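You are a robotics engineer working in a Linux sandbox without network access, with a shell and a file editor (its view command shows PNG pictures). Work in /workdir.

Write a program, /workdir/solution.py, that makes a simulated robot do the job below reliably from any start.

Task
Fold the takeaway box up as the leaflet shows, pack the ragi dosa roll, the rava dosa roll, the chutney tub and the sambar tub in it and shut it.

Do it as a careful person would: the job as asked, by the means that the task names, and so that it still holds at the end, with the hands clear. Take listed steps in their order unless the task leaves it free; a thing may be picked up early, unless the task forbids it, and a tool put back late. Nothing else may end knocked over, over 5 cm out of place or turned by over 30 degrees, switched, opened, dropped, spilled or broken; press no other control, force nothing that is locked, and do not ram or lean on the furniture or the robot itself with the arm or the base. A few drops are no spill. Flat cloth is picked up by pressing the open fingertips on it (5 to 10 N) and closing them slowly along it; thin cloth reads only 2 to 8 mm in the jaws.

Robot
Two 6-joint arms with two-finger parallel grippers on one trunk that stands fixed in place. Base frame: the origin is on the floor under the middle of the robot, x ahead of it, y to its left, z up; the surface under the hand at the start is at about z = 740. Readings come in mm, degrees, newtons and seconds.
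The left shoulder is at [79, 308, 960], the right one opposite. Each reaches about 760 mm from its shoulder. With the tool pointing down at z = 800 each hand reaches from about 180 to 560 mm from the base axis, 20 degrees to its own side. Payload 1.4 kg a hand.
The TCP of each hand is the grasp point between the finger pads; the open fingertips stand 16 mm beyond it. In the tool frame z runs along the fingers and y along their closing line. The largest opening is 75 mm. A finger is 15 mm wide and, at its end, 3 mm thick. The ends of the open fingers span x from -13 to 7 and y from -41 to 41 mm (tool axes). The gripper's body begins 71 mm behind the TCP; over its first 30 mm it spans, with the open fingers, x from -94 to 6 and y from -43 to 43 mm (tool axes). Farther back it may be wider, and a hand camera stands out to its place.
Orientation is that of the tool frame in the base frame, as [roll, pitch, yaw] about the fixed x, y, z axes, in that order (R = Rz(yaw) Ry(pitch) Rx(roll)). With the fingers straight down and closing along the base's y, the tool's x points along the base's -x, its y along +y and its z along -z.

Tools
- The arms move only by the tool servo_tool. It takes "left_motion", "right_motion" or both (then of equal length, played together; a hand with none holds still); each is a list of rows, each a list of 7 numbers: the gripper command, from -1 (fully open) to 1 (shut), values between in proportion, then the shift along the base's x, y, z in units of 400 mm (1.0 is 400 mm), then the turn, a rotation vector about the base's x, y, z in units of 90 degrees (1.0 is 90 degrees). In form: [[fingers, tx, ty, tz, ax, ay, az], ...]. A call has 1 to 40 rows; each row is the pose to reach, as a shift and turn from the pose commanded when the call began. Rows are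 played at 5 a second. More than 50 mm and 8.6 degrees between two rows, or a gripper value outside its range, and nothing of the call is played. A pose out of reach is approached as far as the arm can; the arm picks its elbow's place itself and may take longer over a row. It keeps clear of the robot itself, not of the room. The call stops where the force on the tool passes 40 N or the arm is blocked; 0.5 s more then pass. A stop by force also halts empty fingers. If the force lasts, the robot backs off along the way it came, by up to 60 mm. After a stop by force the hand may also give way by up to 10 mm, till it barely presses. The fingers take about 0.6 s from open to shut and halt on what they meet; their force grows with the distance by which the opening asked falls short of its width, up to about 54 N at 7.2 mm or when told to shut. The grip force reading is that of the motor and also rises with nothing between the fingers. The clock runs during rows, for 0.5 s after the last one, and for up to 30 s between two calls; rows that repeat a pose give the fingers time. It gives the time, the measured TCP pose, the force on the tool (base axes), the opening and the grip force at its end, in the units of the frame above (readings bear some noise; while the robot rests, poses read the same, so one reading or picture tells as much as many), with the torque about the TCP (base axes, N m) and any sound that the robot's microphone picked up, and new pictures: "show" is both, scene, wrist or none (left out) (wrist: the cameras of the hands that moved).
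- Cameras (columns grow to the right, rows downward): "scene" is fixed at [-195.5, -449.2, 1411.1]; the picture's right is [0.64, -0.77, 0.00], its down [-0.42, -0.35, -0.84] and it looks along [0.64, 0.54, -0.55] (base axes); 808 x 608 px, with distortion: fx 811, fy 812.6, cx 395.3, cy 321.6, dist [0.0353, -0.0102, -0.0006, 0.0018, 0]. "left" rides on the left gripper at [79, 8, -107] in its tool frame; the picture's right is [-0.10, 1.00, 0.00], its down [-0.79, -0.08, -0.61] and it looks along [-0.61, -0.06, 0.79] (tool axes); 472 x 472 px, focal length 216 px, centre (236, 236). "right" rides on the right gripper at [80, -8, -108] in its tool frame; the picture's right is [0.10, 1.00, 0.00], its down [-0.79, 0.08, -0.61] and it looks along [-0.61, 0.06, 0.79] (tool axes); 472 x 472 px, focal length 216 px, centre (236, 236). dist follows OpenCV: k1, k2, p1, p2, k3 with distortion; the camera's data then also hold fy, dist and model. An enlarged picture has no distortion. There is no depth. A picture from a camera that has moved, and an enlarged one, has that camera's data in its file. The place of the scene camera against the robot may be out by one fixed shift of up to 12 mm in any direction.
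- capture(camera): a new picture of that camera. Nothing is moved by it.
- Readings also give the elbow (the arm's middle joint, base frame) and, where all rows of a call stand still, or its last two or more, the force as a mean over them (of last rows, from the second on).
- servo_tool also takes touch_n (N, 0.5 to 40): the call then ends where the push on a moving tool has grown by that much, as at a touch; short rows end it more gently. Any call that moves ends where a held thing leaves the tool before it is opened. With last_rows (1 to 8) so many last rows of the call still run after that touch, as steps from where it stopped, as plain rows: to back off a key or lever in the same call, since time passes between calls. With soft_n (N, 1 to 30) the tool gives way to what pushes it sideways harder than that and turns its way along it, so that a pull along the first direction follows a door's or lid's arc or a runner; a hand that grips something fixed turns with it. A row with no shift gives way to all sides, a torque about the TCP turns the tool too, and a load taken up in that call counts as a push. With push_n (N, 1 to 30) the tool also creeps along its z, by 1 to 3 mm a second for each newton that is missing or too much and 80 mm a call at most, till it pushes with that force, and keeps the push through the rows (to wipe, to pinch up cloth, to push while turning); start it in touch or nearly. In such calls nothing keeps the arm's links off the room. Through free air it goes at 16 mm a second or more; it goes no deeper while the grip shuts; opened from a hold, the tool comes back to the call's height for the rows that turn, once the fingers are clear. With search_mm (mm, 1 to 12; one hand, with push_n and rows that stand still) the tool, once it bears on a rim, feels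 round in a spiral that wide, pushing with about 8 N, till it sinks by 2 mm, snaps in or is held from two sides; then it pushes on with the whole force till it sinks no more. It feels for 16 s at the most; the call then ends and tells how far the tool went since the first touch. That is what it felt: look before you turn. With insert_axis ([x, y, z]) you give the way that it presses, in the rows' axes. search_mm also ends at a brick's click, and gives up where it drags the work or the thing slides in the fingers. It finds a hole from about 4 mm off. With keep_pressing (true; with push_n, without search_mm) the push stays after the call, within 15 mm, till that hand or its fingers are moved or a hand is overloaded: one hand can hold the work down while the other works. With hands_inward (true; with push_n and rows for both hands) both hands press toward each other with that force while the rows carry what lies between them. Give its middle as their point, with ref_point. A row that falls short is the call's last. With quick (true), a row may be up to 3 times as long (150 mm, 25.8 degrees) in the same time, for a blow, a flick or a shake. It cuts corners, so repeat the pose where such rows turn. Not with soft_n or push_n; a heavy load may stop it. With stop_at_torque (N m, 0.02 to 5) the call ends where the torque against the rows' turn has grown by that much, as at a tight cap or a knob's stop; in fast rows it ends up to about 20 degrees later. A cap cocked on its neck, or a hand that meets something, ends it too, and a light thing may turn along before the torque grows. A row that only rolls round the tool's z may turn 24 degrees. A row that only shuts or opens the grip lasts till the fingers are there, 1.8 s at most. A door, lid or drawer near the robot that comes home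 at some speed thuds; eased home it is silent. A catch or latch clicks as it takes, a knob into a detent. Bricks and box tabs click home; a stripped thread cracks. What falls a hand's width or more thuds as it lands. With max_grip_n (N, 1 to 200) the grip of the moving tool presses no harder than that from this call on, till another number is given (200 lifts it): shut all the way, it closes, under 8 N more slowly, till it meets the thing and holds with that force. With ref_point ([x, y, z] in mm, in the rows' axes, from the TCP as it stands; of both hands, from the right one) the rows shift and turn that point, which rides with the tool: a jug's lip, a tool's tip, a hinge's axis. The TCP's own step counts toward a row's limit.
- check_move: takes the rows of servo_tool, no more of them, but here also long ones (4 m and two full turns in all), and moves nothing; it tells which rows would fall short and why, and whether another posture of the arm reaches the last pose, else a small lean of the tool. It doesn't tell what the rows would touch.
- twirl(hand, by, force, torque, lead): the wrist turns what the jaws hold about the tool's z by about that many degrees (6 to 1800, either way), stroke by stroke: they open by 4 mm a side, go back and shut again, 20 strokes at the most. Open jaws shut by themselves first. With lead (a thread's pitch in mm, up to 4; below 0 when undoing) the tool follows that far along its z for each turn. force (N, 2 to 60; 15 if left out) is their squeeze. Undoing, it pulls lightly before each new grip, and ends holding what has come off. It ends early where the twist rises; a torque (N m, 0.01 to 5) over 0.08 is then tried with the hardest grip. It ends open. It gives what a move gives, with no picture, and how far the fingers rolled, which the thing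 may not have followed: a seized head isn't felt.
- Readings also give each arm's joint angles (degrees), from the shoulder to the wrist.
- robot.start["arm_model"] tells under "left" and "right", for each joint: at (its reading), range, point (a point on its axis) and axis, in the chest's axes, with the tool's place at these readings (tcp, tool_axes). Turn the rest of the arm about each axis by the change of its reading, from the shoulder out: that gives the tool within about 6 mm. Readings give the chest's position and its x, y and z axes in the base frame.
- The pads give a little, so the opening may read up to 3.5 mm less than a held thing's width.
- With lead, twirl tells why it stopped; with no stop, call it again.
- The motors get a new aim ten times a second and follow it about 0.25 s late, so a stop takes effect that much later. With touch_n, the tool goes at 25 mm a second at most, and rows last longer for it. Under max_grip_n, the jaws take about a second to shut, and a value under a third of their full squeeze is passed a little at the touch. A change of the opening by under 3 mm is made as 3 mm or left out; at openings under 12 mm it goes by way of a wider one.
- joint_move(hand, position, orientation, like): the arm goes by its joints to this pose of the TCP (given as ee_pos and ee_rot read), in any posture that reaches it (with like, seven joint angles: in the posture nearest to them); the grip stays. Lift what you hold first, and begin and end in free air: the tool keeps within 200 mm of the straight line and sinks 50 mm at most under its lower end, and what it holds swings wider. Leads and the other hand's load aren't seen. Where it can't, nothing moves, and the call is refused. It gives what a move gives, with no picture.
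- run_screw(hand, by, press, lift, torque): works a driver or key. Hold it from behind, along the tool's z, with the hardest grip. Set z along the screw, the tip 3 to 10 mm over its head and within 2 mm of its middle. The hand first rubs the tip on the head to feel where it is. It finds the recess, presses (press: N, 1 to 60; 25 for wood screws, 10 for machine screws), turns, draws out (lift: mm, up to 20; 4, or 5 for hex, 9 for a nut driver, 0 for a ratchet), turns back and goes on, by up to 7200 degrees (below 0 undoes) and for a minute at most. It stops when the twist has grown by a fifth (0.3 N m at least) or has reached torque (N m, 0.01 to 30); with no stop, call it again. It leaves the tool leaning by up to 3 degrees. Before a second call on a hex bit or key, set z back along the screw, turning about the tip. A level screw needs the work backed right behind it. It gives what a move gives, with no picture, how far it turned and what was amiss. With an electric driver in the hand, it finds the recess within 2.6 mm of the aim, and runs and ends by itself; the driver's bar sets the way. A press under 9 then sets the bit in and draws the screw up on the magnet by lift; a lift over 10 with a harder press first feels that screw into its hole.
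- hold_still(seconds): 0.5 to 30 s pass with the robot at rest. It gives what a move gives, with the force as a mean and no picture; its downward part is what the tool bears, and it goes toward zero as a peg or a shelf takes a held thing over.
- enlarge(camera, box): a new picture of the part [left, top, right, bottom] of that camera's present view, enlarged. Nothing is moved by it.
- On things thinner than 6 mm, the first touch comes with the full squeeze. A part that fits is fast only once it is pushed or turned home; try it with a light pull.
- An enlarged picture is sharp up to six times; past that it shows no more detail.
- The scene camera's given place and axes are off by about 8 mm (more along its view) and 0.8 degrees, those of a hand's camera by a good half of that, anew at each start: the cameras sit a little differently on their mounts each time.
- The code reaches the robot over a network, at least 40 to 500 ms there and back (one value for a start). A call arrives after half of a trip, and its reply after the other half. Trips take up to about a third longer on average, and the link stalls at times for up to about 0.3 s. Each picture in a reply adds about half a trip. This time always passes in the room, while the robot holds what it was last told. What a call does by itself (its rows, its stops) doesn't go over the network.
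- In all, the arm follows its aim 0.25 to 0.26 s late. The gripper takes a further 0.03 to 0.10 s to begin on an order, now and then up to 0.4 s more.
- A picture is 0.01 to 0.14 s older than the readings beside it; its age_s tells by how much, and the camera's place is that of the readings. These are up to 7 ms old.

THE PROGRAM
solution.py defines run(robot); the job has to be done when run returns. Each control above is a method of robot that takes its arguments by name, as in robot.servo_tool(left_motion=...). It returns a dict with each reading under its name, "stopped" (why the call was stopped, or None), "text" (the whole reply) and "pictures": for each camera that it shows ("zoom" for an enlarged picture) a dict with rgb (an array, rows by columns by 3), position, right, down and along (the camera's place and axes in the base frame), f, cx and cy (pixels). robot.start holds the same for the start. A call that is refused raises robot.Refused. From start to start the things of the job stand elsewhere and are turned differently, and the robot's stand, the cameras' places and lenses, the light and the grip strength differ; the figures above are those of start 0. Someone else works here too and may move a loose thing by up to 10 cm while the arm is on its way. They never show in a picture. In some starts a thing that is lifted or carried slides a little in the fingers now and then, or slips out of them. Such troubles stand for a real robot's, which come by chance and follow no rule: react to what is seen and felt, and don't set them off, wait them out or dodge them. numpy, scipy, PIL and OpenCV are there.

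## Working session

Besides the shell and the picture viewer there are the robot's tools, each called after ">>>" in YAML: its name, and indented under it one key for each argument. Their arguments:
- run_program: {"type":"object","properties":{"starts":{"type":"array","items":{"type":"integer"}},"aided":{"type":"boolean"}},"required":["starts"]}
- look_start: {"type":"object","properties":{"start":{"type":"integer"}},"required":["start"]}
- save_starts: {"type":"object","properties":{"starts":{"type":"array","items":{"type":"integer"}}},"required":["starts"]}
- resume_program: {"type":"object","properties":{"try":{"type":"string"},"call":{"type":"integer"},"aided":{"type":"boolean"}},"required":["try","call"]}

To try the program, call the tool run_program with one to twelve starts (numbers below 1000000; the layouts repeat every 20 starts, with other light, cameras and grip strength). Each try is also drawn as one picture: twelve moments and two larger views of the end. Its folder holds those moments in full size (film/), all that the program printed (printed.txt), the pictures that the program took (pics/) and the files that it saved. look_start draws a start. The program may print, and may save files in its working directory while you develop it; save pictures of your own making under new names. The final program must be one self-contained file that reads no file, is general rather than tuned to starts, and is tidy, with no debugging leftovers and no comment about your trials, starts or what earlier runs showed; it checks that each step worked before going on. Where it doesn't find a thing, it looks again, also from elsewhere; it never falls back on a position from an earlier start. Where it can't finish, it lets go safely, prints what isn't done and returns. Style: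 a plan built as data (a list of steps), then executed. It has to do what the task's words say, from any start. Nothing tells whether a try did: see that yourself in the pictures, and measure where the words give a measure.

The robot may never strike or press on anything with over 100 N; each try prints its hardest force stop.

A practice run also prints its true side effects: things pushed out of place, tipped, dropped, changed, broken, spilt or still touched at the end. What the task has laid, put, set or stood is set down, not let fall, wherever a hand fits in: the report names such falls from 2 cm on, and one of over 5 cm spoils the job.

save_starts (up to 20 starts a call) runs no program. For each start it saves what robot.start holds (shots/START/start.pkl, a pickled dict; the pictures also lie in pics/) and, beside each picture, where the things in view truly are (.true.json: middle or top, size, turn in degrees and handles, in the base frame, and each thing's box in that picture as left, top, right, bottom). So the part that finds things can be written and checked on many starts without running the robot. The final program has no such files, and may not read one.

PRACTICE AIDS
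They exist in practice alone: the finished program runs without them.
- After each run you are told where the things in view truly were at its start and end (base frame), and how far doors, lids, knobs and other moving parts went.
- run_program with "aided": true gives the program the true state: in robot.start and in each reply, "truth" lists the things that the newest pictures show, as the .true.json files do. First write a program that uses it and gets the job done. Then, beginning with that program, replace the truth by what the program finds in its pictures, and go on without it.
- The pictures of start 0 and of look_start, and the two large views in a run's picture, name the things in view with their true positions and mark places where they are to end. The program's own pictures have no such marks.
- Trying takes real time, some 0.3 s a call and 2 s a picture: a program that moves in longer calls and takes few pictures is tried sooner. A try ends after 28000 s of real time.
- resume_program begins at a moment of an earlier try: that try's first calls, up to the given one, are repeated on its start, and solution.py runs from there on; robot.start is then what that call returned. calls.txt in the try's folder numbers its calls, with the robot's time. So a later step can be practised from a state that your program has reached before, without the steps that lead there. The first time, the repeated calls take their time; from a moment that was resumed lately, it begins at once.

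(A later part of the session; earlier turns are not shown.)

>>> run_program:
  starts: [40,45,46,48,50,52,55,57,41,44,49,53]
  aided: true

```text
start 40: the program ran to its end; ended at 1455 s after 695 calls; force stops 0; side effects: none; picture: runs/082_start40/film.png
truly, at the start (base frame, mm): takeaway box middle [418.0, 252.0, 741.0], turned 158.0 degrees; ragi dosa roll middle [458.0, -244.0, 756.0], turned 6.0 degrees; takeaway box inside top [417.0, 251.0, 743.0], turned 158.0 degrees; rava dosa roll middle [518.0, -239.0, 756.0], turned 3.0 degrees; chutney tub middle [290.0, 536.0, 754.0], turned 5.0 degrees; sambar tub middle [439.0, 529.0, 754.0], turned 143.0 degrees; takeaway box right side middle [308.0, 296.0, 741.0], turned to 0.0 degrees (shut 90.0, open 0.0); takeaway box right front ear middle [353.0, 410.0, 741.0], turned to -0.0 degrees (shut 90.0, open 0.0); steel dosa platter middle [488.0, -242.0, 744.0], turned 4.0 degrees; takeaway box front wall middle [463.0, 367.0, 741.0], turned to -0.0 degrees (shut 90.0, open 0.0); takeaway box wall top middle [474.0, 395.0, 741.0], turned to -0.0 degrees (shut 90.0, open 0.0); takeaway box right back ear middle [263.0, 181.0, 741.0], turned to 0.0 degrees (shut 90.0, open 0.0); takeaway box inner wall middle [485.0, 422.0, 741.0], turned to -0.0 degrees (shut 90.0, open 0.0); takeaway box back wall middle [373.0, 138.0, 741.0], turned to -0.0 degrees (shut 90.0, open 0.0); takeaway box lid flap middle [288.0, -78.0, 741.0], turned to 0.0 degrees (shut 90.0, open 0.0); takeaway box left side middle [528.0, 209.0, 741.0], turned to 0.0 degrees (shut 90.0, open 0.0)
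truly, at the end (base frame, mm): steel dosa platter middle [488.0, -242.0, 744.0], turned 4.0 degrees; takeaway box right side middle [371.0, -107.0, 768.0], turned to 89.7 degrees (shut 90.0, open 0.0); takeaway box right lid wing middle [372.0, -102.0, 771.0], turned to 88.0 degrees (shut 90.0, open 0.0); takeaway box left side middle [313.0, 67.0, 768.0], turned to 90.0 degrees (shut 90.0, open 0.0); takeaway box left lid wing middle [316.0, 64.0, 771.0], turned to 88.1 degrees (shut 90.0, open 0.0); takeaway box wall top middle [254.0, -49.0, 795.0], turned to 87.6 degrees (shut 90.0, open 0.0); takeaway box front wall middle [250.0, -50.0, 768.0], turned to 89.5 degrees (shut 90.0, open 0.0); takeaway box inner wall middle [257.0, -48.0, 769.0], turned to 91.7 degrees (shut 90.0, open 0.0); takeaway box lid flap middle [260.0, -47.0, 768.0], turned to 89.3 degrees (shut 90.0, open 0.0); takeaway box lid middle [347.0, -18.0, 792.0], turned to 91.0 degrees (shut 90.0, open 0.0); leaflet middle [689.0, 220.0, 873.0], turned -101.0 degrees; takeaway box back wall middle [434.0, 11.0, 768.0], turned to 90.5 degrees (shut 90.0, open 0.0)
truly, parts that move: takeaway box right side turns from 90 (shut) to 0 (open) degrees: 0 at the start, 0 to 161.5 on the way, 89.7 at the end; takeaway box right front ear turns from 90 (shut) to 0 (open) degrees: -0 at the start, -75.9 to 162.7 on the way, 89.6 at the end; takeaway box front wall turns from 90 (shut) to 0 (open) degrees: -0 at the start, -0 to 90.5 on the way, 89.5 at the end; takeaway box wall top turns from 90 (shut) to 0 (open) degrees: -0 at the start, -0 to 97.5 on the way, 87.6 at the end; takeaway box right back ear turns from 90 (shut) to 0 (open) degrees: 0 at the start, -78.8 to 161.4 on the way, 90 at the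 end; takeaway box inner wall turns from 90 (shut) to 0 (open) degrees: -0 at the start, -0 to 107.5 on the way, 91.7 at the end; takeaway box back wall turns from 90 (shut) to 0 (open) degrees: -0 at the start, -1.6 to 90.5 on the way, 90.5 at the end; takeaway box lid flap turns from 90 (shut) to 0 (open) degrees: 0 at the start, -38.3 to 123.3 on the way, 89.3 at the end
154s rs 92 (90) | 246s ls 90 (90) | 307s rfe 88 (90) | 359s lfe 11 (10) | 442s lfe 84 (87) | 497s lbe 76 (75) | 553s lbe 92 (91) | 630s rbe 44 (44) | 706s rbe 92 (89) | 831s fw 87 (90) | 910s bw 46 (44) | 992s rlw 81 (81) | 1072s llw 69 (69) | 1142s lf 70 (69) | 1185s rdr -4 | 1227s rdr -5 | 1269s ct -2 | 1312s st -2 | 1398s l 95 (65) | 1455s l 89 (91) | The box is folded, packed and shut.

start 45: the program ran to its end; ended at 414 s after 218 calls; force stops 0; side effects: none; picture: runs/082_start45/film.png
truly, at the start (base frame, mm): takeaway box middle [407.0, 28.0, 741.0], turned 161.0 degrees; ragi dosa roll middle [550.0, -489.0, 756.0], turned -71.0 degrees; takeaway box inside top [406.0, 26.0, 743.0], turned 161.0 degrees; rava dosa roll middle [568.0, -547.0, 756.0], turned -74.0 degrees; chutney tub middle [325.0, 354.0, 754.0], turned 168.0 degrees; sambar tub middle [636.0, 238.0, 754.0], turned 30.0 degrees; takeaway box lid flap middle [290.0, -308.0, 741.0], turned to 0.0 degrees (shut 90.0, open 0.0); takeaway box right front ear middle [335.0, 182.0, 741.0], turned to 0.0 degrees (shut 90.0, open 0.0); takeaway box inner wall middle [466.0, 200.0, 741.0], turned to 0.0 degrees (shut 90.0, open 0.0); takeaway box lid middle [328.0, -200.0, 741.0], turned to 0.0 degrees (shut 90.0, open 0.0); takeaway box wall top middle [457.0, 172.0, 741.0], turned to 0.0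 degrees (shut 90.0, open 0.0); takeaway box left lid wing middle [428.0, -239.0, 741.0], turned to 0.0 degrees (shut 90.0, open 0.0); takeaway box right lid wing middle [224.0, -168.0, 741.0], turned to 0.0 degrees (shut 90.0, open 0.0); steel dosa platter middle [559.0, -518.0, 744.0], turned -73.0 degrees; takeaway box front wall middle [447.0, 144.0, 741.0], turned to 0.0 degrees (shut 90.0, open 0.0)
truly, at the end (base frame, mm): takeaway box middle [361.0, 42.0, 741.0], turned 171.0 degrees; ragi dosa roll middle [550.0, -489.0, 756.0], turned -71.0 degrees; takeaway box inside top [360.0, 41.0, 743.0], turned 171.0 degrees; rava dosa roll middle [568.0, -547.0, 756.0], turned -74.0 degrees; sambar tub middle [636.0, 238.0, 754.0], turned 30.0 degrees; takeaway box lid flap middle [305.0, -308.0, 742.0], turned to 0.0 degrees (shut 90.0, open 0.0); takeaway box lid middle [323.0, -196.0, 741.0], turned to 0.0 degrees (shut 90.0, open 0.0); takeaway box inner wall middle [389.0, 223.0, 742.0], turned to -0.0 degrees (shut 90.0, open 0.0); takeaway box right front ear middle [270.0, 174.0, 768.0], turned to -39.4 degrees (shut 90.0, open 0.0); takeaway box left lid wing middle [429.0, -216.0, 742.0], turned to 0.0 degrees (shut 90.0, open 0.0); takeaway box wall top middle [384.0, 194.0, 742.0], turned to -0.0 degrees (shut 90.0, open 0.0); takeaway box right lid wing middle [216.0, -183.0, 742.0], turned to 0.0 degrees (shut 90.0, open 0.0); takeaway box front wall middle [380.0, 164.0, 742.0], turned to 0.0 degrees (shut 90.0, open 0.0); steel dosa platter middle [559.0, -518.0, 744.0], turned -73.0 degrees; takeaway box back wall middle [341.0, -79.0, 741.0], turned to -0.0 degrees (shut 90.0, open 0.0); takeaway box left front ear middle [496.0, 145.0, 745.0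], turned to 0.1 degrees (shut 90.0, open 0.0)
truly, parts that move: takeaway box lid flap turns from 90 (shut) to 0 (open) degrees: 0 at the start, 0 to 0 on the way, 0 at the end; takeaway box right front ear turns from 90 (shut) to 0 (open) degrees: 0 at the start, -76.5 to 0 on the way, -39.4 at the end; takeaway box inner wall turns from 90 (shut) to 0 (open) degrees: 0 at the start, 0 to 0 on the way, -0 at the end; takeaway box lid turns from 90 (shut) to 0 (open) degrees: 0 at the start, -0.1 to 0 on the way, 0 at the end; takeaway box wall top turns from 90 (shut) to 0 (open) degrees: 0 at the start, 0 to 0 on the way, -0 at the end; takeaway box left lid wing turns from 90 (shut) to 0 (open) degrees: 0 at the start, 0 to 0 on the way, 0 at the end; takeaway box right lid wing turns from 90 (shut) to 0 (open) degrees: 0 at the start, 0 to 0.1 on the way, 0 at the end; takeaway box front wall turns from 90 (shut) to 0 (open) degrees: 0 at the start, 0 to 0.1 on the way, 0 at the end
119s rs 91 (90) | left side: the finger slipped off the wall's edge
196s ls 61 (8) | left side: the box is not where it was
249s ls 62 (8) | left side: the box is not where it was
304s ls 63 (8) | left side: the box is not where it was
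340s ls 62 (8) | left side: the box is not where it was
377s ls 62 (8) | left side: the box is not where it was
414s ls 64 (8) | Stopped, as it did not come out as it should. Not done: stand the side walls up; fold the four ears in; roll the front wall over the ears; raise the back wall and the lid; fold the lid's wings; fold the lid's flap; pack the ragi dosa roll; pack the rava dosa roll; pack the chutney tub; pack the sambar tub; lower the lid, wings inside; shut the lid, flap inside

start 46: the program ran to its end; ended at 1469 s after 759 calls; force stops 0; side effects: none; picture: runs/082_start46/film.png
truly, at the start (base frame, mm): takeaway box middle [321.0, 159.0, 741.0], turned 171.0 degrees; ragi dosa roll middle [362.0, -323.0, 756.0], turned 116.0 degrees; takeaway box inside top [321.0, 158.0, 743.0], turned 171.0 degrees; rava dosa roll middle [337.0, -268.0, 756.0], turned 113.0 degrees; chutney tub middle [481.0, 442.0, 754.0], turned -121.0 degrees; sambar tub middle [399.0, 592.0, 754.0], turned -62.0 degrees; takeaway box lid middle [285.0, -79.0, 741.0], turned to 0.0 degrees (shut 90.0, open 0.0); takeaway box front wall middle [340.0, 281.0, 741.0], turned to -0.0 degrees (shut 90.0, open 0.0); takeaway box back wall middle [303.0, 38.0, 741.0], turned to -0.0 degrees (shut 90.0, open 0.0); takeaway box wall top middle [344.0, 311.0, 741.0], turned to -0.0 degrees (shut 90.0, open 0.0); takeaway box right lid wing middle [178.0, -66.0, 741.0], turned to 0.0 degrees (shut 90.0, open 0.0); takeaway box right front ear middle [223.0, 298.0, 741.0], turned to -0.0 degrees (shut 90.0, open 0.0); takeaway box inner wall middle [349.0, 340.0, 741.0], turned to -0.0 degrees (shut 90.0, open 0.0); takeaway box right back ear middle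 [186.0, 56.0, 741.0], turned to 0.0 degrees (shut 90.0, open 0.0); takeaway box right side middle [205.0, 177.0, 741.0], turned to -0.0 degrees (shut 90.0, open 0.0); takeaway box left lid wing middle [391.0, -99.0, 741.0], turned to 0.0 degrees (shut 90.0, open 0.0)
truly, at the end (base frame, mm): takeaway box middle [355.0, -3.0, 741.0], turned -101.0 degrees; steel dosa platter middle [351.0, -296.0, 744.0], turned 113.0 degrees; takeaway box right side middle [337.0, -93.0, 768.0], turned to 89.9 degrees (shut 90.0, open 0.0); takeaway box right lid wing middle [339.0, -89.0, 773.0], turned to 88.1 degrees (shut 90.0, open 0.0); takeaway box left side middle [372.0, 87.0, 768.0], turned to 89.3 degrees (shut 90.0, open 0.0); takeaway box left lid wing middle [373.0, 83.0, 773.0], turned to 87.9 degrees (shut 90.0, open 0.0); takeaway box wall top middle [263.0, 15.0, 795.0], turned to 89.0 degrees (shut 90.0, open 0.0); takeaway box front wall middle [260.0, 16.0, 768.0], turned to 89.5 degrees (shut 90.0, open 0.0); takeaway box lid flap middle [270.0, 14.0, 771.0], turned to 89.5 degrees (shut 90.0, open 0.0); takeaway box inner wall middle [267.0, 14.0, 769.0], turned to 90.2 degrees (shut 90.0, open 0.0); takeaway box lid middle [360.0, -4.0, 794.0], turned to 90.7 degrees (shut 90.0, open 0.0); leaflet middle [685.0, 240.0, 873.0], turned -75.0 degrees; takeaway box back wall middle [449.0, -22.0, 768.0], turned to 89.7 degrees (shut 90.0, open 0.0)
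truly, parts that move: takeaway box lid turns from 90 (shut) to 0 (open) degrees: 0 at the start, -1.6 to 90.7 on the way, 90.7 at the end; takeaway box front wall turns from 90 (shut) to 0 (open) degrees: -0 at the start, -0 to 90.5 on the way, 89.5 at the end; takeaway box back wall turns from 90 (shut) to 0 (open) degrees: -0 at the start, -3 to 90.5 on the way, 89.7 at the end; takeaway box wall top turns from 90 (shut) to 0 (open) degrees: -0 at the start, -0 to 97.7 on the way, 89 at the end; takeaway box right lid wing turns from 90 (shut) to 0 (open) degrees: 0 at the start, 0 to 141.6 on the way, 88.1 at the end; takeaway box right front ear turns from 90 (shut) to 0 (open) degrees: -0 at the start, -71 to 162.1 on the way, 89.6 at the end; takeaway box inner wall turns from 90 (shut) to 0 (open) degrees: -0 at the start, -0 to 110.9 on the way, 90.2 at the end; takeaway box right back ear turns from 90 (shut) to 0 (open) degrees: 0 at the start, -78.9 to 162.6 on the way, 89.6 at the end
left side: the finger rode over the wall's edge
93s ls -1 (0) | left side: the finger rode over the wall's edge
139s ls -1 (0) | 209s ls 90 (90) | 290s rs 90 (89) | 347s rfe 89 (89) | 402s lbe 77 (77) | 452s lbe 79 (79) | 501s lbe 81 (81) | 551s lbe 82 (83) | 624s lfe 6 (6) | 679s lfe 90 (89) | 753s rbe 50 (50) | 823s rbe 92 (90) | 948s fw 87 (90) | 1004s bw 46 (43) | 1078s rlw 73 (78) | 1156s llw 70 (69) | 1222s lf 67 (66) | 1259s rdr -3 | 1295s rdr -4 | 1335s ct -5 | 1376s st -3 | 1417s l 97 (65) | 1469s l 89 (91) | The box is folded, packed and shut.

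start 48: the program ran to its end; ended at 1853 s after 832 calls; force stops 0; side effects: none; picture: runs/082_start48/film.png
truly, at the start (base frame, mm): takeaway box middle [393.0, 65.0, 741.0], turned 16.0 degrees; ragi dosa roll middle [433.0, -387.0, 756.0], turned 12.0 degrees; takeaway box inside top [393.0, 67.0, 743.0], turned 16.0 degrees; rava dosa roll middle [493.0, -377.0, 756.0], turned 9.0 degrees; chutney tub middle [345.0, 513.0, 754.0], turned -39.0 degrees; sambar tub middle [551.0, 340.0, 754.0], turned -77.0 degrees; takeaway box left front ear middle [314.0, -85.0, 741.0], turned to -0.0 degrees (shut 90.0, open 0.0); takeaway box wall top middle [436.0, -82.0, 741.0], turned to -0.0 degrees (shut 90.0, open 0.0); takeaway box inner wall middle [445.0, -110.0, 741.0], turned to -0.0 degrees (shut 90.0, open 0.0); takeaway box front wall middle [428.0, -53.0, 741.0], turned to -0.0 degrees (shut 90.0, open 0.0); takeaway box lid flap middle [294.0, 406.0, 741.0], turned to 0.0 degrees (shut 90.0, open 0.0); takeaway box left side middle [280.0, 32.0, 741.0], turned to 0.0 degrees (shut 90.0, open 0.0); takeaway box right lid wing middle [428.0, 331.0, 741.0], turned to 0.0 degrees (shut 90.0, open 0.0); takeaway box lid middle [326.0, 297.0, 741.0], turned to 0.0 degrees (shut 90.0, open 0.0); takeaway box right front ear middle [541.0, -19.0, 741.0], turned to -0.0 degrees (shut 90.0, open 0.0); takeaway box left back ear middle [246.0, 150.0, 741.0], turned to 0.0 degrees (shut 90.0, open 0.0)
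truly, at the end (base frame, mm): takeaway box inside top [342.0, -8.0, 743.0], turned -100.0 degrees; steel dosa platter middle [463.0, -382.0, 744.0], turned 10.0 degrees; takeaway box right side middle [324.0, -98.0, 768.0], turned to 89.5 degrees (shut 90.0, open 0.0); takeaway box right lid wing middle [327.0, -95.0, 770.0], turned to 88.0 degrees (shut 90.0, open 0.0); takeaway box left side middle [355.0, 82.0, 768.0], turned to 90.4 degrees (shut 90.0, open 0.0); takeaway box left lid wing middle [357.0, 78.0, 770.0], turned to 88.1 degrees (shut 90.0, open 0.0); takeaway box wall top middle [248.0, 8.0, 795.0], turned to 89.2 degrees (shut 90.0, open 0.0); takeaway box front wall middle [244.0, 8.0, 768.0], turned to 89.5 degrees (shut 90.0, open 0.0); takeaway box inner wall middle [251.0, 7.0, 768.0], turned to 90.0 degrees (shut 90.0, open 0.0); takeaway box lid flap middle [255.0, 7.0, 766.0], turned to 87.9 degrees (shut 90.0, open 0.0); takeaway box lid middle [345.0, -9.0, 791.0], turned to 92.3 degrees (shut 90.0, open 0.0); takeaway box back wall middle [435.0, -24.0, 768.0], turned to 89.8 degrees (shut 90.0, open 0.0)
truly, parts that move: takeaway box left front ear turns from 90 (shut) to 0 (open) degrees: -0 at the start, -72.9 to 162.8 on the way, 89.6 at the end; takeaway box wall top turns from 90 (shut) to 0 (open) degrees: -0 at the start, -0.1 to 97.9 on the way, 89.2 at the end; takeaway box inner wall turns from 90 (shut) to 0 (open) degrees: -0 at the start, -0 to 108.3 on the way, 90 at the end; takeaway box front wall turns from 90 (shut) to 0 (open) degrees: -0 at the start, -0 to 90.5 on the way, 89.5 at the end; takeaway box lid flap turns from 90 (shut) to 0 (open) degrees: 0 at the start, -32 to 123.8 on the way, 87.9 at the end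; takeaway box left side turns from 90 (shut) to 0 (open) degrees: 0 at the start, 0 to 160.8 on the way, 90.4 at the end; takeaway box right lid wing turns from 90 (shut) to 0 (open) degrees: 0 at the start, -1.4 to 138.5 on the way, 88 at the end; takeaway box lid turns from 90 (shut) to 0 (open) degrees: 0 at the start, -1.5 to 92.3 on the way, 92.3 at the end
149s ls 91 (90) | 241s rs 90 (90) | 316s rbe 87 (86) | 376s rfe 84 (88) | 426s lbe 32 (33) | 478s lbe 90 (90) | 528s lfe 17 (16) | 582s lfe 90 (90) | 703s fw 88 (90) | 779s bw 42 (46) | 859s rlw 44 (41) | 916s llw 51 (50) | 995s rlw 77 (76) | 1074s llw 72 (72) | lid flap: the lid flap is not in the jaws
1161s lf -3 (-13) | 1231s lf 66 (68) | 1318s rdr -5 | 1392s rdr -1 | 1438s ct -4 | 1524s st -1 | 1609s l 92 (66) | 1664s l 83 (91) | 1725s l 86 (92) | 1768s l 85 (92) | 1812s l 84 (92) | lid: the box is not where it was
1853s l 80 (92) | Stopped, as it did not come out as it should. Not done: shut the lid, flap inside

start 50: the program ran to its end; ended at 1674 s after 709 calls; force stops 0; side effects: none; picture: runs/082_start50/film.png
truly, at the start (base frame, mm): takeaway box middle [546.0, 139.0, 741.0], turned 147.0 degrees; ragi dosa roll middle [604.0, -279.0, 756.0], turned -106.0 degrees; takeaway box inside top [545.0, 138.0, 743.0], turned 147.0 degrees; rava dosa roll middle [586.0, -336.0, 756.0], turned -109.0 degrees; chutney tub middle [436.0, 447.0, 754.0], turned -157.0 degrees; sambar tub middle [661.0, 528.0, 754.0], turned -24.0 degrees; takeaway box right side middle [446.0, 203.0, 741.0], turned to 0.0 degrees (shut 90.0, open 0.0); takeaway box right back ear middle [380.0, 99.0, 741.0], turned to 0.0 degrees (shut 90.0, open 0.0); takeaway box right front ear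 middle [513.0, 306.0, 741.0], turned to -0.0 degrees (shut 90.0, open 0.0); takeaway box right lid wing middle [323.0, -9.0, 741.0], turned to 0.0 degrees (shut 90.0, open 0.0); takeaway box back wall middle [479.0, 35.0, 741.0], turned to -0.0 degrees (shut 90.0, open 0.0); steel dosa platter middle [595.0, -307.0, 744.0], turned -108.0 degrees; takeaway box front wall middle [612.0, 243.0, 741.0], turned to -0.0 degrees (shut 90.0, open 0.0); takeaway box lid middle [416.0, -64.0, 741.0], turned to 0.0 degrees (shut 90.0, open 0.0); takeaway box lid flap middle [354.0, -160.0, 741.0], turned to 0.0 degrees (shut 90.0, open 0.0); takeaway box wall top middle [629.0, 268.0, 741.0], turned to -0.0 degrees (shut 90.0, open 0.0)
truly, at the end (base frame, mm): takeaway box middle [384.0, -4.0, 741.0], turned -90.0 degrees; ragi dosa roll middle [380.0, -62.0, 755.0], turned -90.0 degrees; takeaway box inside top [386.0, -4.0, 743.0], turned -90.0 degrees; rava dosa roll middle [382.0, -14.0, 755.0], turned -90.0 degrees; chutney tub middle [422.0, 45.0, 757.0], turned 174.0 degrees; sambar tub middle [348.0, 41.0, 757.0], turned -123.0 degrees; takeaway box right side middle [384.0, -95.0, 768.0], turned to 90.2 degrees (shut 90.0, open 0.0); takeaway box left side middle [384.0, 88.0, 768.0], turned to 89.5 degrees (shut 90.0, open 0.0); steel dosa platter middle [595.0, -307.0, 744.0], turned -108.0 degrees; takeaway box right lid wing middle [514.0, -101.0, 876.0], turned to 61.0 degrees (shut 90.0, open 0.0); takeaway box left lid wing middle [513.0, 91.0, 876.0], turned to 67.5 degrees (shut 90.0, open 0.0); takeaway box right back ear middle [478.0, -66.0, 768.0], turned to 89.1 degrees (shut 90.0, open 0.0); takeaway box left back ear middle [478.0, 59.0, 768.0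], turned to 88.2 degrees (shut 90.0, open 0.0); takeaway box wall top middle [290.0, -4.0, 795.0], turned to 81.9 degrees (shut 90.0, open 0.0); takeaway box inner wall middle [294.0, -4.0, 769.0], turned to 97.3 degrees (shut 90.0, open 0.0); takeaway box front wall middle [287.0, -4.0, 768.0], turned to 89.5 degrees (shut 90.0, open 0.0)
truly, parts that move: takeaway box right side turns from 90 (shut) to 0 (open) degrees: 0 at the start, 0 to 160.8 on the way, 90.2 at the end; takeaway box right back ear turns from 90 (shut) to 0 (open) degrees: 0 at the start, -77.4 to 162.1 on the way, 89.1 at the end; takeaway box right front ear turns from 90 (shut) to 0 (open) degrees: -0 at the start, -73 to 163.6 on the way, 89.6 at the end; takeaway box right lid wing turns from 90 (shut) to 0 (open) degrees: 0 at the start, 0 to 139.6 on the way, 61 at the end; takeaway box back wall turns from 90 (shut) to 0 (open) degrees: -0 at the start, -3 to 90.5 on the way, 45.4 at the end; takeaway box front wall turns from 90 (shut) to 0 (open) degrees: -0 at the start, -0 to 90.6 on the way, 89.5 at the end; takeaway box lid turns from 90 (shut) to 0 (open) degrees: 0 at the start, -1.6 to 77.4 on the way, 36.2 at the end; takeaway box lid flap turns from 90 (shut) to 0 (open) degrees: 0 at the start, -27.8 to 124.7 on the way, 69.5 at the end
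155s rs 91 (90) | left side: the finger rode over the wall's edge
227s ls -1 (0) | 305s ls 90 (89) | 372s rfe 2 (4) | 431s lfe 85 (88) | 487s rfe 91 (92) | 548s lbe 88 (89) | 615s rbe 40 (41) | 668s rbe 87 (90) | 769s fw 88 (90) | 846s bw 46 (45) | 954s rlw 61 (77) | right lid wing: the right lid wing is not in the jaws
996s rlw 65 (74) | 1090s llw 68 (68) | 1148s lf 69 (70) | 1212s rdr -5 | 1254s rdr -3 | 1298s ct -3 | sambar tub: stopped in row 22 (left hand): the arm was blocked; the commanded pose is now the measured one
1423s st -1000 | 1497s st -1 | lid: there is no place for the box where the hands can do this
1541s l 51 (36) | lid: there is no place for the box where the hands can do this
1586s l 50 (36) | lid: there is no place for the box where the hands can do this
1629s l 51 (36) | lid: there is no place for the box where the hands can do this
1674s l 51 (36) | Stopped, as it did not come out as it should. Not done: lower the lid, wings inside; shut the lid, flap inside

start 52: the program ran to its end; ended at 1785 s after 778 calls; force stops 2, the hardest at 40 N; side effects: parcel roll broken; parcel roll broken; picture: runs/082_start52/film.png
truly, at the start (base frame, mm): takeaway box middle [393.0, 252.0, 741.0], turned 178.0 degrees; ragi dosa roll middle [677.0, -238.0, 756.0], turned -45.0 degrees; takeaway box inside top [393.0, 250.0, 743.0], turned 178.0 degrees; rava dosa roll middle [718.0, -282.0, 756.0], turned -48.0 degrees; chutney tub middle [636.0, 567.0, 754.0], turned 77.0 degrees; sambar tub middle [353.0, 560.0, 754.0], turned -38.0 degrees; takeaway box right lid wing middle [277.0, 10.0, 741.0], turned to 0.0 degrees (shut 90.0, open 0.0); takeaway box front wall middle [397.0, 375.0, 741.0], turned to -0.0 degrees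 (shut 90.0, open 0.0); takeaway box right front ear middle [279.0, 378.0, 741.0], turned to -0.0 degrees (shut 90.0, open 0.0); takeaway box right side middle [275.0, 255.0, 741.0], turned to 0.0 degrees (shut 90.0, open 0.0); takeaway box wall top middle [398.0, 405.0, 741.0], turned to -0.0 degrees (shut 90.0, open 0.0); takeaway box lid middle [385.0, 10.0, 741.0], turned to 0.0 degrees (shut 90.0, open 0.0); takeaway box inner wall middle [399.0, 434.0, 741.0], turned to -0.0 degrees (shut 90.0, open 0.0); takeaway box right back ear middle [271.0, 133.0, 741.0], turned to 0.0 degrees (shut 90.0, open 0.0); takeaway box lid flap middle [381.0, -103.0, 741.0], turned to 0.0 degrees (shut 90.0, open 0.0); takeaway box back wall middle [389.0, 128.0, 741.0], turned to -0.0 degrees (shut 90.0, open 0.0)
truly, at the end (base frame, mm): takeaway box middle [373.0, -4.0, 741.0], turned -90.0 degrees; ragi dosa roll middle [368.0, -57.0, 755.0], turned -90.0 degrees; takeaway box inside top [375.0, -4.0, 743.0], turned -90.0 degrees; rava dosa roll middle [719.0, -262.0, 753.0], turned -38.0 degrees; chutney tub middle [636.0, 567.0, 754.0], turned 77.0 degrees; sambar tub middle [353.0, 560.0, 754.0], turned -38.0 degrees; takeaway box right side middle [374.0, -95.0, 768.0], turned to 90.7 degrees (shut 90.0, open 0.0); takeaway box left side middle [373.0, 87.0, 768.0], turned to 89.8 degrees (shut 90.0, open 0.0); takeaway box right lid wing middle [517.0, -97.0, 870.0], turned to 71.3 degrees (shut 90.0, open 0.0); takeaway box left lid wing middle [515.0, 89.0, 870.0], turned to 76.3 degrees (shut 90.0, open 0.0); takeaway box right back ear middle [468.0, -65.0, 768.0], turned to 88.9 degrees (shut 90.0, open 0.0); takeaway box left back ear middle [468.0, 59.0,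 768.0], turned to 85.6 degrees (shut 90.0, open 0.0); takeaway box wall top middle [280.0, -5.0, 794.0], turned to 90.9 degrees (shut 90.0, open 0.0); takeaway box front wall middle [277.0, -5.0, 768.0], turned to 89.5 degrees (shut 90.0, open 0.0); steel dosa platter middle [701.0, -259.0, 744.0], turned -47.0 degrees
truly, parts that move: takeaway box right lid wing turns from 90 (shut) to 0 (open) degrees: 0 at the start, -3.3 to 128.3 on the way, 71.3 at the end; takeaway box front wall turns from 90 (shut) to 0 (open) degrees: -0 at the start, -0 to 90.5 on the way, 89.5 at the end; takeaway box right front ear turns from 90 (shut) to 0 (open) degrees: -0 at the start, -78.9 to 162.3 on the way, 89.6 at the end; takeaway box right side turns from 90 (shut) to 0 (open) degrees: 0 at the start, 0 to 161.7 on the way, 90.7 at the end; takeaway box wall top turns from 90 (shut) to 0 (open) degrees: -0 at the start, -0 to 97.8 on the way, 90.9 at the end; takeaway box lid turns from 90 (shut) to 0 (open) degrees: 0 at the start, -1.6 to 82.5 on the way, 40.6 at the end; takeaway box inner wall turns from 90 (shut) to 0 (open) degrees: -0 at the start, -0 to 112.5 on the way, 88.4 at the end; takeaway box right back ear turns from 90 (shut) to 0 (open) degrees: 0 at the start, -78.9 to 160.9 on the way, 88.9 at the end
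176s rs 92 (91) | 277s ls 89 (90) | 359s lfe 84 (87) | 423s lbe 80 (80) | 477s lbe 82 (82) | 532s rfe 13 (13) | 591s rfe 92 (92) | 665s rbe 33 (34) | 723s rbe 90 (89) | 778s lbe 84 (84) | 895s fw 87 (90) | 980s bw 46 (48) | right lid wing: stopped in row 1 (left hand): the force on the tool passed its limit at 40 N (the readings are from after the stop); the commanded pose is now the measured one
1069s rlw 73 (72) | 1152s llw 55 (55) | 1217s llw 78 (76) | 1316s lf 56 (54) | 1381s lf 62 (60) | 1445s rdr -12 | 1488s rdr -5 | rava dosa roll: the rava dosa roll is not where it was
1558s rdr -1000 | rava dosa roll: the rava dosa roll is not where it was
1595s rdr -1000 | rava dosa roll: the rava dosa roll is not where it was
1674s rdr -1000 | rava dosa roll: stopped in row 5 (right hand): the force on the tool passed its limit at 40 N (the readings are from after the stop); the commanded pose is now the measured one
1706s rdr -1000 | rava dosa roll: the rava dosa roll is not where it was
1785s rdr -1000 | Stopped, as it did not come out as it should. Not done: pack the rava dosa roll; pack the chutney tub; pack the sambar tub; lower the lid, wings inside; shut the lid, flap inside

start 55: the program ran to its end; ended at 1388 s after 653 calls; force stops 0; side effects: none; picture: runs/082_start55/film.png
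truly, at the start (base frame, mm): takeaway box middle [303.0, 106.0, 741.0], turned -169.0 degrees; ragi dosa roll middle [454.0, -519.0, 756.0], turned 41.0 degrees; takeaway box inside top [303.0, 105.0, 743.0], turned -169.0 degrees; rava dosa roll middle [500.0, -481.0, 756.0], turned 38.0 degrees; chutney tub middle [419.0, 357.0, 754.0], turned 10.0 degrees; sambar tub middle [637.0, 362.0, 754.0], turned -13.0 degrees; takeaway box front wall middle [278.0, 227.0, 741.0], turned to -0.0 degrees (shut 90.0, open 0.0); takeaway box left front ear middle [394.0, 250.0, 741.0], turned to -0.0 degrees (shut 90.0, open 0.0); takeaway box wall top middle [273.0, 256.0, 741.0], turned to -0.0 degrees (shut 90.0, open 0.0); takeaway box left side middle [419.0, 129.0, 741.0], turned to 0.0 degrees (shut 90.0, open 0.0); takeaway box inner wall middle [267.0, 285.0, 741.0], turned to -0.0 degrees (shut 90.0, open 0.0); steel dosa platter middle [477.0, -500.0, 744.0], turned 39.0 degrees; takeaway box right side middle [187.0, 83.0, 741.0], turned to 0.0 degrees (shut 90.0, open 0.0); takeaway box left back ear middle [443.0, 9.0, 741.0], turned to 0.0 degrees (shut 90.0, open 0.0); takeaway box back wall middle [327.0, -15.0, 741.0], turned to -0.0 degrees (shut 90.0, open 0.0); takeaway box right back ear middle [211.0, -37.0, 741.0], turned to 0.0 degrees (shut 90.0, open 0.0)
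truly, at the end (base frame, mm): steel dosa platter middle [477.0, -500.0, 744.0], turned 39.0 degrees; takeaway box right side middle [321.0, -100.0, 768.0], turned to 90.1 degrees (shut 90.0, open 0.0); takeaway box right lid wing middle [324.0, -96.0, 772.0], turned to 88.1 degrees (shut 90.0, open 0.0); takeaway box left side middle [360.0, 80.0, 768.0], turned to 89.3 degrees (shut 90.0, open 0.0); takeaway box left lid wing middle [361.0, 75.0, 772.0], turned to 88.0 degrees (shut 90.0, open 0.0); takeaway box wall top middle [249.0, 10.0, 795.0], turned to 90.5 degrees (shut 90.0, open 0.0); takeaway box lid middle [346.0, -11.0, 793.0], turned to 91.5 degrees (shut 90.0, open 0.0); takeaway box front wall middle [246.0, 10.0, 768.0], turned to 89.5 degrees (shut 90.0, open 0.0); takeaway box lid flap middle [256.0, 8.0, 770.0], turned to 88.5 degrees (shut 90.0, open 0.0); takeaway box inner wall middle [253.0, 9.0, 768.0], turned to 88.7 degrees (shut 90.0, open 0.0); takeaway box back wall middle [435.0, -31.0, 768.0], turned to 89.1 degrees (shut 90.0, open 0.0)
truly, parts that move: takeaway box front wall turns from 90 (shut) to 0 (open) degrees: -0 at the start, -0 to 90.5 on the way, 89.5 at the end; takeaway box left front ear turns from 90 (shut) to 0 (open) degrees: -0 at the start, -78.8 to 156.9 on the way, 89.6 at the end; takeaway box wall top turns from 90 (shut) to 0 (open) degrees: -0 at the start, -0.1 to 98 on the way, 90.5 at the end; takeaway box left side turns from 90 (shut) to 0 (open) degrees: 0 at the start, 0 to 161.3 on the way, 89.3 at the end; takeaway box inner wall turns from 90 (shut) to 0 (open) degrees: -0 at the start, -0 to 109.5 on the way, 88.7 at the end; takeaway box right side turns from 90 (shut) to 0 (open) degrees: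 0 at the start, 0 to 161.9 on the way, 90.1 at the end; takeaway box left back ear turns from 90 (shut) to 0 (open) degrees: 0 at the start, -78.8 to 150.1 on the way, 89.7 at the end; takeaway box back wall turns from 90 (shut) to 0 (open) degrees: -0 at the start, -0.7 to 90.5 on the way, 89.1 at the end
191s rs 91 (90) | 288s ls 90 (90) | 349s lfe 85 (88) | 409s lbe 84 (83) | 460s rfe 7 (7) | 518s rfe 89 (92) | 587s rbe 31 (32) | 641s rbe 90 (90) | 750s fw 89 (90) | 829s bw 45 (43) | 910s rlw 81 (80) | 994s llw 71 (70) | 1067s lf 68 (68) | 1113s rdr -3 | 1160s rdr -5 | 1204s ct -1 | 1246s st -5 | 1331s l 97 (66) | 1388s l 90 (92) | The box is folded, packed and shut.

start 57: the program ran to its end; ended at 1322 s after 694 calls; force stops 1, the hardest at 40 N; side effects: none; picture: runs/082_start57/film.png
truly, at the start (base frame, mm): takeaway box middle [338.0, -127.0, 741.0], turned 20.0 degrees; ragi dosa roll middle [330.0, -481.0, 756.0], turned -19.0 degrees; takeaway box inside top [337.0, -126.0, 743.0], turned 20.0 degrees; rava dosa roll middle [386.0, -502.0, 756.0], turned -22.0 degrees; chutney tub middle [357.0, 353.0, 754.0], turned 21.0 degrees; sambar tub middle [540.0, 306.0, 754.0], turned 11.0 degrees; takeaway box front wall middle [379.0, -244.0, 741.0], turned to -0.0 degrees (shut 90.0, open 0.0); takeaway box wall top middle [389.0, -272.0, 741.0], turned to -0.0 degrees (shut 90.0, open 0.0); takeaway box left front ear middle [267.0, -282.0, 741.0], turned to -0.0 degrees (shut 90.0, open 0.0); takeaway box inner wall middle [399.0, -299.0, 741.0], turned to -0.0 degrees (shut 90.0, open 0.0); takeaway box left side middle [226.0, -167.0, 741.0], turned to 0.0 degrees (shut 90.0, open 0.0); takeaway box lid flap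 middle [219.0, 207.0, 741.0], turned to 0.0 degrees (shut 90.0, open 0.0); takeaway box right front ear middle [490.0, -203.0, 741.0], turned to -0.0 degrees (shut 90.0, open 0.0); takeaway box right side middle [449.0, -88.0, 741.0], turned to 0.0 degrees (shut 90.0, open 0.0); takeaway box right lid wing middle [357.0, 139.0, 741.0], turned to 0.0 degrees (shut 90.0, open 0.0); steel dosa platter middle [358.0, -492.0, 744.0], turned -21.0 degrees
truly, at the end (base frame, mm): takeaway box middle [352.0, -10.0, 741.0], turned -107.0 degrees; steel dosa platter middle [358.0, -492.0, 744.0], turned -21.0 degrees; takeaway box right side middle [326.0, -97.0, 768.0], turned to 90.3 degrees (shut 90.0, open 0.0); takeaway box right lid wing middle [330.0, -95.0, 771.0], turned to 88.1 degrees (shut 90.0, open 0.0); takeaway box left side middle [379.0, 78.0, 768.0], turned to 89.4 degrees (shut 90.0, open 0.0); takeaway box left lid wing middle [380.0, 73.0, 771.0], turned to 88.0 degrees (shut 90.0, open 0.0); takeaway box wall top middle [263.0, 17.0, 795.0], turned to 85.1 degrees (shut 90.0, open 0.0); takeaway box front wall middle [260.0, 18.0, 768.0], turned to 89.5 degrees (shut 90.0, open 0.0); takeaway box inner wall middle [266.0, 16.0, 769.0], turned to 94.1 degrees (shut 90.0, open 0.0); takeaway box lid flap middle [270.0, 15.0, 768.0], turned to 87.4 degrees (shut 90.0, open 0.0); takeaway box lid middle [358.0, -11.0, 792.0], turned to 92.6 degrees (shut 90.0, open 0.0); takeaway box back wall middle [446.0, -37.0, 768.0], turned to 88.7 degrees (shut 90.0, open 0.0)
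truly, parts that move: takeaway box front wall turns from 90 (shut) to 0 (open) degrees: -0 at the start, -0 to 90.5 on the way, 89.5 at the end; takeaway box wall top turns from 90 (shut) to 0 (open) degrees: -0 at the start, -0.1 to 98.3 on the way, 85.1 at the end; takeaway box left front ear turns from 90 (shut) to 0 (open) degrees: -0 at the start, -78.9 to 162.9 on the way, 89.6 at the end; takeaway box inner wall turns from 90 (shut) to 0 (open) degrees: -0 at the start, -0 to 106 on the way, 94.1 at the end; takeaway box left side turns from 90 (shut) to 0 (open) degrees: 0 at the start, 0 to 161.9 on the way, 89.4 at the end; takeaway box lid flap turns from 90 (shut) to 0 (open) degrees: 0 at the start, -23.8 to 124.6 on the way, 87.4 at the end; takeaway box right front ear turns from 90 (shut) to 0 (open) degrees: -0 at the start, -78.9 to 151.9 on the way, 89.6 at the end; takeaway box right side turns from 90 (shut) to 0 (open) degrees: 0 at the start, 0 to 161.6 on the way, 90.3 at the end
left side: the finger slipped off the wall's edge
129s ls -1 (0) | left side: the finger rode over the wall's edge
172s ls -1 (0) | left side: stopped in row 3 (left hand): the force on the tool passed its limit at 40 N (the readings are from after the stop); the commanded pose is now the measured one
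217s ls 0 (1) | 282s ls 91 (89) | 368s rs 90 (89) | 424s lfe 90 (90) | 478s rbe 83 (83) | 535s rfe 83 (86) | 597s lbe 34 (35) | 649s lbe 90 (90) | 742s fw 88 (90) | 798s bw 37 (37) | 873s rlw 76 (75) | 959s llw 70 (69) | 1029s lf 70 (69) | 1068s rdr -7 | 1107s rdr -4 | 1146s ct -2 | 1186s st -2 | 1269s l 98 (66) | 1322s l 90 (93) | The box is folded, packed and shut.

start 41: the program ran to its end; ended at 1594 s after 729 calls; force stops 0; side effects: none; picture: runs/082_start41/film.png
truly, at the start (base frame, mm): takeaway box middle [394.0, -75.0, 741.0], turned 168.0 degrees; ragi dosa roll middle [465.0, -486.0, 756.0], turned -59.0 degrees; takeaway box inside top [394.0, -77.0, 743.0], turned 168.0 degrees; rava dosa roll middle [494.0, -539.0, 756.0], turned -62.0 degrees; chutney tub middle [604.0, 433.0, 754.0], turned -16.0 degrees; sambar tub middle [348.0, 245.0, 754.0], turned -173.0 degrees; takeaway box right front ear middle [304.0, 69.0, 741.0], turned to -0.0 degrees (shut 90.0, open 0.0); takeaway box wall top middle [425.0, 75.0, 741.0], turned to -0.0 degrees (shut 90.0, open 0.0); takeaway box front wall middle [419.0, 46.0, 741.0], turned to -0.0 degrees (shut 90.0, open 0.0); takeaway box inner wall middle [431.0, 104.0, 741.0], turned to -0.0 degrees (shut 90.0, open 0.0); takeaway box back wall middle [369.0, -196.0, 741.0], turned to -0.0 degrees (shut 90.0, open 0.0); takeaway box right side middle [278.0, -51.0, 741.0], turned to 0.0 degrees (shut 90.0, open 0.0); takeaway box lid middle [344.0, -311.0, 741.0], turned to 0.0 degrees (shut 90.0, open 0.0); takeaway box right back ear middle [253.0, -171.0, 741.0], turned to 0.0 degrees (shut 90.0, open 0.0); takeaway box right lid wing middle [238.0, -292.0, 741.0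], turned to 0.0 degrees (shut 90.0, open 0.0); takeaway box left back ear middle [484.0, -219.0, 741.0], turned to 0.0 degrees (shut 90.0, open 0.0)
truly, at the end (base frame, mm): steel dosa platter middle [480.0, -512.0, 744.0], turned -61.0 degrees; takeaway box right side middle [347.0, -86.0, 768.0], turned to 90.1 degrees (shut 90.0, open 0.0); takeaway box right lid wing middle [351.0, -83.0, 773.0], turned to 88.1 degrees (shut 90.0, open 0.0); takeaway box left side middle [385.0, 93.0, 768.0], turned to 90.6 degrees (shut 90.0, open 0.0); takeaway box left lid wing middle [387.0, 88.0, 773.0], turned to 88.2 degrees (shut 90.0, open 0.0); takeaway box wall top middle [275.0, 22.0, 795.0], turned to 89.6 degrees (shut 90.0, open 0.0); takeaway box front wall middle [271.0, 23.0, 768.0], turned to 89.5 degrees (shut 90.0, open 0.0); takeaway box lid flap middle [282.0, 21.0, 771.0], turned to 88.3 degrees (shut 90.0, open 0.0); takeaway box inner wall middle [278.0, 22.0, 768.0], turned to 89.6 degrees (shut 90.0, open 0.0); takeaway box lid middle [372.0, 2.0, 794.0], turned to 91.7 degrees (shut 90.0, open 0.0); takeaway box back wall middle [461.0, -17.0, 768.0], turned to 88.7 degrees (shut 90.0, open 0.0)
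truly, parts that move: takeaway box right front ear turns from 90 (shut) to 0 (open) degrees: -0 at the start, -78.9 to 162.4 on the way, 89.6 at the end; takeaway box wall top turns from 90 (shut) to 0 (open) degrees: -0 at the start, -0 to 97.6 on the way, 89.6 at the end; takeaway box front wall turns from 90 (shut) to 0 (open) degrees: -0 at the start, -0 to 90.5 on the way, 89.5 at the end; takeaway box inner wall turns from 90 (shut) to 0 (open) degrees: -0 at the start, -0 to 110.6 on the way, 89.6 at the end; takeaway box back wall turns from 90 (shut) to 0 (open) degrees: -0 at the start, -0.9 to 90.5 on the way, 88.7 at the end; takeaway box right side turns from 90 (shut) to 0 (open) degrees: 0 at the start, 0 to 161.8 on the way, 90.1 at the end; takeaway box lid turns from 90 (shut) to 0 (open) degrees: 0 at the start, -1.6 to 91.7 on the way, 91.7 at the end; takeaway box right back ear turns from 90 (shut) to 0 (open) degrees: 0 at the start, -78.8 to 162.1 on the way, 89.5 at the end
left side: the finger slipped off the wall's edge
118s ls 3 (4) | 197s rs 90 (90) | 298s ls 90 (89) | 360s lbe 88 (86) | 421s lfe 86 (88) | 472s rbe 14 (16) | 529s rbe 92 (91) | 598s rfe 32 (32) | 654s rfe 89 (90) | front wall: the finger jams against the front
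718s fw 3 (0) | 830s fw 88 (90) | 910s bw 45 (45) | 995s rlw 71 (69) | 1104s llw 74 (75) | 1199s lf 58 (56) | 1264s lf 70 (63) | 1323s rdr -5 | 1369s rdr -2 | 1423s ct -5 | 1467s st -2 | 1535s l 96 (70) | 1594s l 89 (92) | The box is folded, packed and shut.

start 44: the program ran to its end; ended at 1345 s after 683 calls; force stops 0; side effects: none; picture: runs/082_start44/film.png
truly, at the start (base frame, mm): takeaway box middle [378.0, 45.0, 741.0], turned 177.0 degrees; ragi dosa roll middle [561.0, -424.0, 756.0], turned -138.0 degrees; takeaway box inside top [378.0, 43.0, 743.0], turned 177.0 degrees; rava dosa roll middle [516.0, -462.0, 756.0], turned -141.0 degrees; chutney tub middle [393.0, 341.0, 754.0], turned -67.0 degrees; sambar tub middle [485.0, 417.0, 754.0], turned 84.0 degrees; takeaway box right front ear middle [265.0, 172.0, 741.0], turned to -0.0 degrees (shut 90.0, open 0.0); takeaway box right side middle [260.0, 50.0, 741.0], turned to 0.0 degrees (shut 90.0, open 0.0); takeaway box front wall middle [383.0, 168.0, 741.0], turned to -0.0 degrees (shut 90.0, open 0.0); takeaway box wall top middle [384.0, 198.0, 741.0], turned to -0.0 degrees (shut 90.0, open 0.0); takeaway box inner wall middle [386.0, 227.0, 741.0], turned to -0.0 degrees (shut 90.0, open 0.0); takeaway box lid flap middle [362.0, -309.0, 741.0], turned to 0.0 degrees (shut 90.0, open 0.0); takeaway box left front ear middle [501.0, 162.0, 741.0], turned to -0.0 degrees (shut 90.0, open 0.0); takeaway box right back ear middle [254.0, -72.0, 741.0], turned to 0.0 degrees (shut 90.0, open 0.0); takeaway box left side middle [496.0, 40.0, 741.0], turned to 0.0 degrees (shut 90.0, open 0.0); takeaway box back wall middle [372.0, -78.0, 741.0], turned to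 -0.0 degrees (shut 90.0, open 0.0)
truly, at the end (base frame, mm): steel dosa platter middle [539.0, -443.0, 744.0], turned -140.0 degrees; takeaway box right side middle [354.0, -91.0, 768.0], turned to 89.4 degrees (shut 90.0, open 0.0); takeaway box left side middle [312.0, 88.0, 768.0], turned to 90.1 degrees (shut 90.0, open 0.0); takeaway box right lid wing middle [355.0, -86.0, 771.0], turned to 88.0 degrees (shut 90.0, open 0.0); takeaway box left lid wing middle [315.0, 85.0, 771.0], turned to 88.1 degrees (shut 90.0, open 0.0); takeaway box wall top middle [242.0, -23.0, 795.0], turned to 81.5 degrees (shut 90.0, open 0.0); takeaway box front wall middle [239.0, -23.0, 768.0], turned to 89.5 degrees (shut 90.0, open 0.0); takeaway box inner wall middle [246.0, -22.0, 769.0], turned to 97.6 degrees (shut 90.0, open 0.0); takeaway box lid flap middle [249.0, -21.0, 768.0], turned to 88.9 degrees (shut 90.0, open 0.0); takeaway box lid middle [338.0, 0.0, 792.0], turned to 91.3 degrees (shut 90.0, open 0.0); takeaway box back wall middle [427.0, 21.0, 768.0], turned to 90.0 degrees (shut 90.0, open 0.0)
truly, parts that move: takeaway box right front ear turns from 90 (shut) to 0 (open) degrees: -0 at the start, -74.5 to 163.8 on the way, 89.6 at the end; takeaway box right side turns from 90 (shut) to 0 (open) degrees: 0 at the start, 0 to 161 on the way, 89.4 at the end; takeaway box front wall turns from 90 (shut) to 0 (open) degrees: -0 at the start, -0 to 90.5 on the way, 89.5 at the end; takeaway box wall top turns from 90 (shut) to 0 (open) degrees: -0 at the start, -0.1 to 97.4 on the way, 81.5 at the end; takeaway box inner wall turns from 90 (shut) to 0 (open) degrees: -0 at the start, -0 to 110.6 on the way, 97.6 at the end; takeaway box lid flap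 turns from 90 (shut) to 0 (open) degrees: 0 at the start, -33.4 to 121.9 on the way, 88.9 at the end; takeaway box left front ear turns from 90 (shut) to 0 (open) degrees: -0 at the start, -73.8 to 153.8 on the way, 89.6 at the end; takeaway box right back ear turns from 90 (shut) to 0 (open) degrees: 0 at the start, -40 to 161.5 on the way, 90 at the end
152s ls 89 (89) | right side: the finger slipped off the wall's edge
226s rs -2 (0) | 296s rs 91 (89) | 345s rfe 3 (4) | 400s rfe 88 (92) | 457s lfe 84 (87) | 513s lbe 85 (83) | 578s rbe 35 (34) | 629s rbe 89 (89) | 748s fw 87 (90) | 849s bw 44 (44) | 929s rlw 81 (80) | 1010s llw 70 (69) | 1080s lf 67 (68) | 1121s rdr -5 | 1164s rdr -5 | 1206s ct -4 | 1249s st -3 | 1292s l 98 (66) | 1344s l 90 (91) | The box is folded, packed and shut.

start 49: the program ran to its end; ended at 1457 s after 774 calls; force stops 1, the hardest at 40 N; side effects: none; picture: runs/082_start49/film.png
truly, at the start (base frame, mm): takeaway box middle [339.0, 168.0, 741.0], turned -162.0 degrees; ragi dosa roll middle [402.0, -346.0, 756.0], turned 172.0 degrees; takeaway box inside top [339.0, 166.0, 743.0], turned -162.0 degrees; rava dosa roll middle [343.0, -336.0, 756.0], turned 169.0 degrees; chutney tub middle [481.0, 536.0, 754.0], turned -151.0 degrees; sambar tub middle [567.0, 475.0, 754.0], turned -89.0 degrees; steel dosa platter middle [372.0, -341.0, 744.0], turned 170.0 degrees; takeaway box front wall middle [301.0, 285.0, 741.0], turned to -0.0 degrees (shut 90.0, open 0.0); takeaway box wall top middle [292.0, 314.0, 741.0], turned to -0.0 degrees (shut 90.0, open 0.0); takeaway box inner wall middle [283.0, 342.0, 741.0], turned to -0.0 degrees (shut 90.0, open 0.0); takeaway box right front ear middle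 [189.0, 248.0, 741.0], turned to -0.0 degrees (shut 90.0, open 0.0); takeaway box left front ear middle [413.0, 321.0, 741.0], turned to -0.0 degrees (shut 90.0, open 0.0); takeaway box right side middle [226.0, 132.0, 741.0], turned to 0.0 degrees (shut 90.0, open 0.0); takeaway box left side middle [451.0, 204.0, 741.0], turned to 0.0 degrees (shut 90.0, open 0.0); takeaway box back wall middle [377.0, 51.0, 741.0], turned to -0.0 degrees (shut 90.0, open 0.0); takeaway box right back ear middle [264.0, 15.0, 741.0], turned to 0.0 degrees (shut 90.0, open 0.0)
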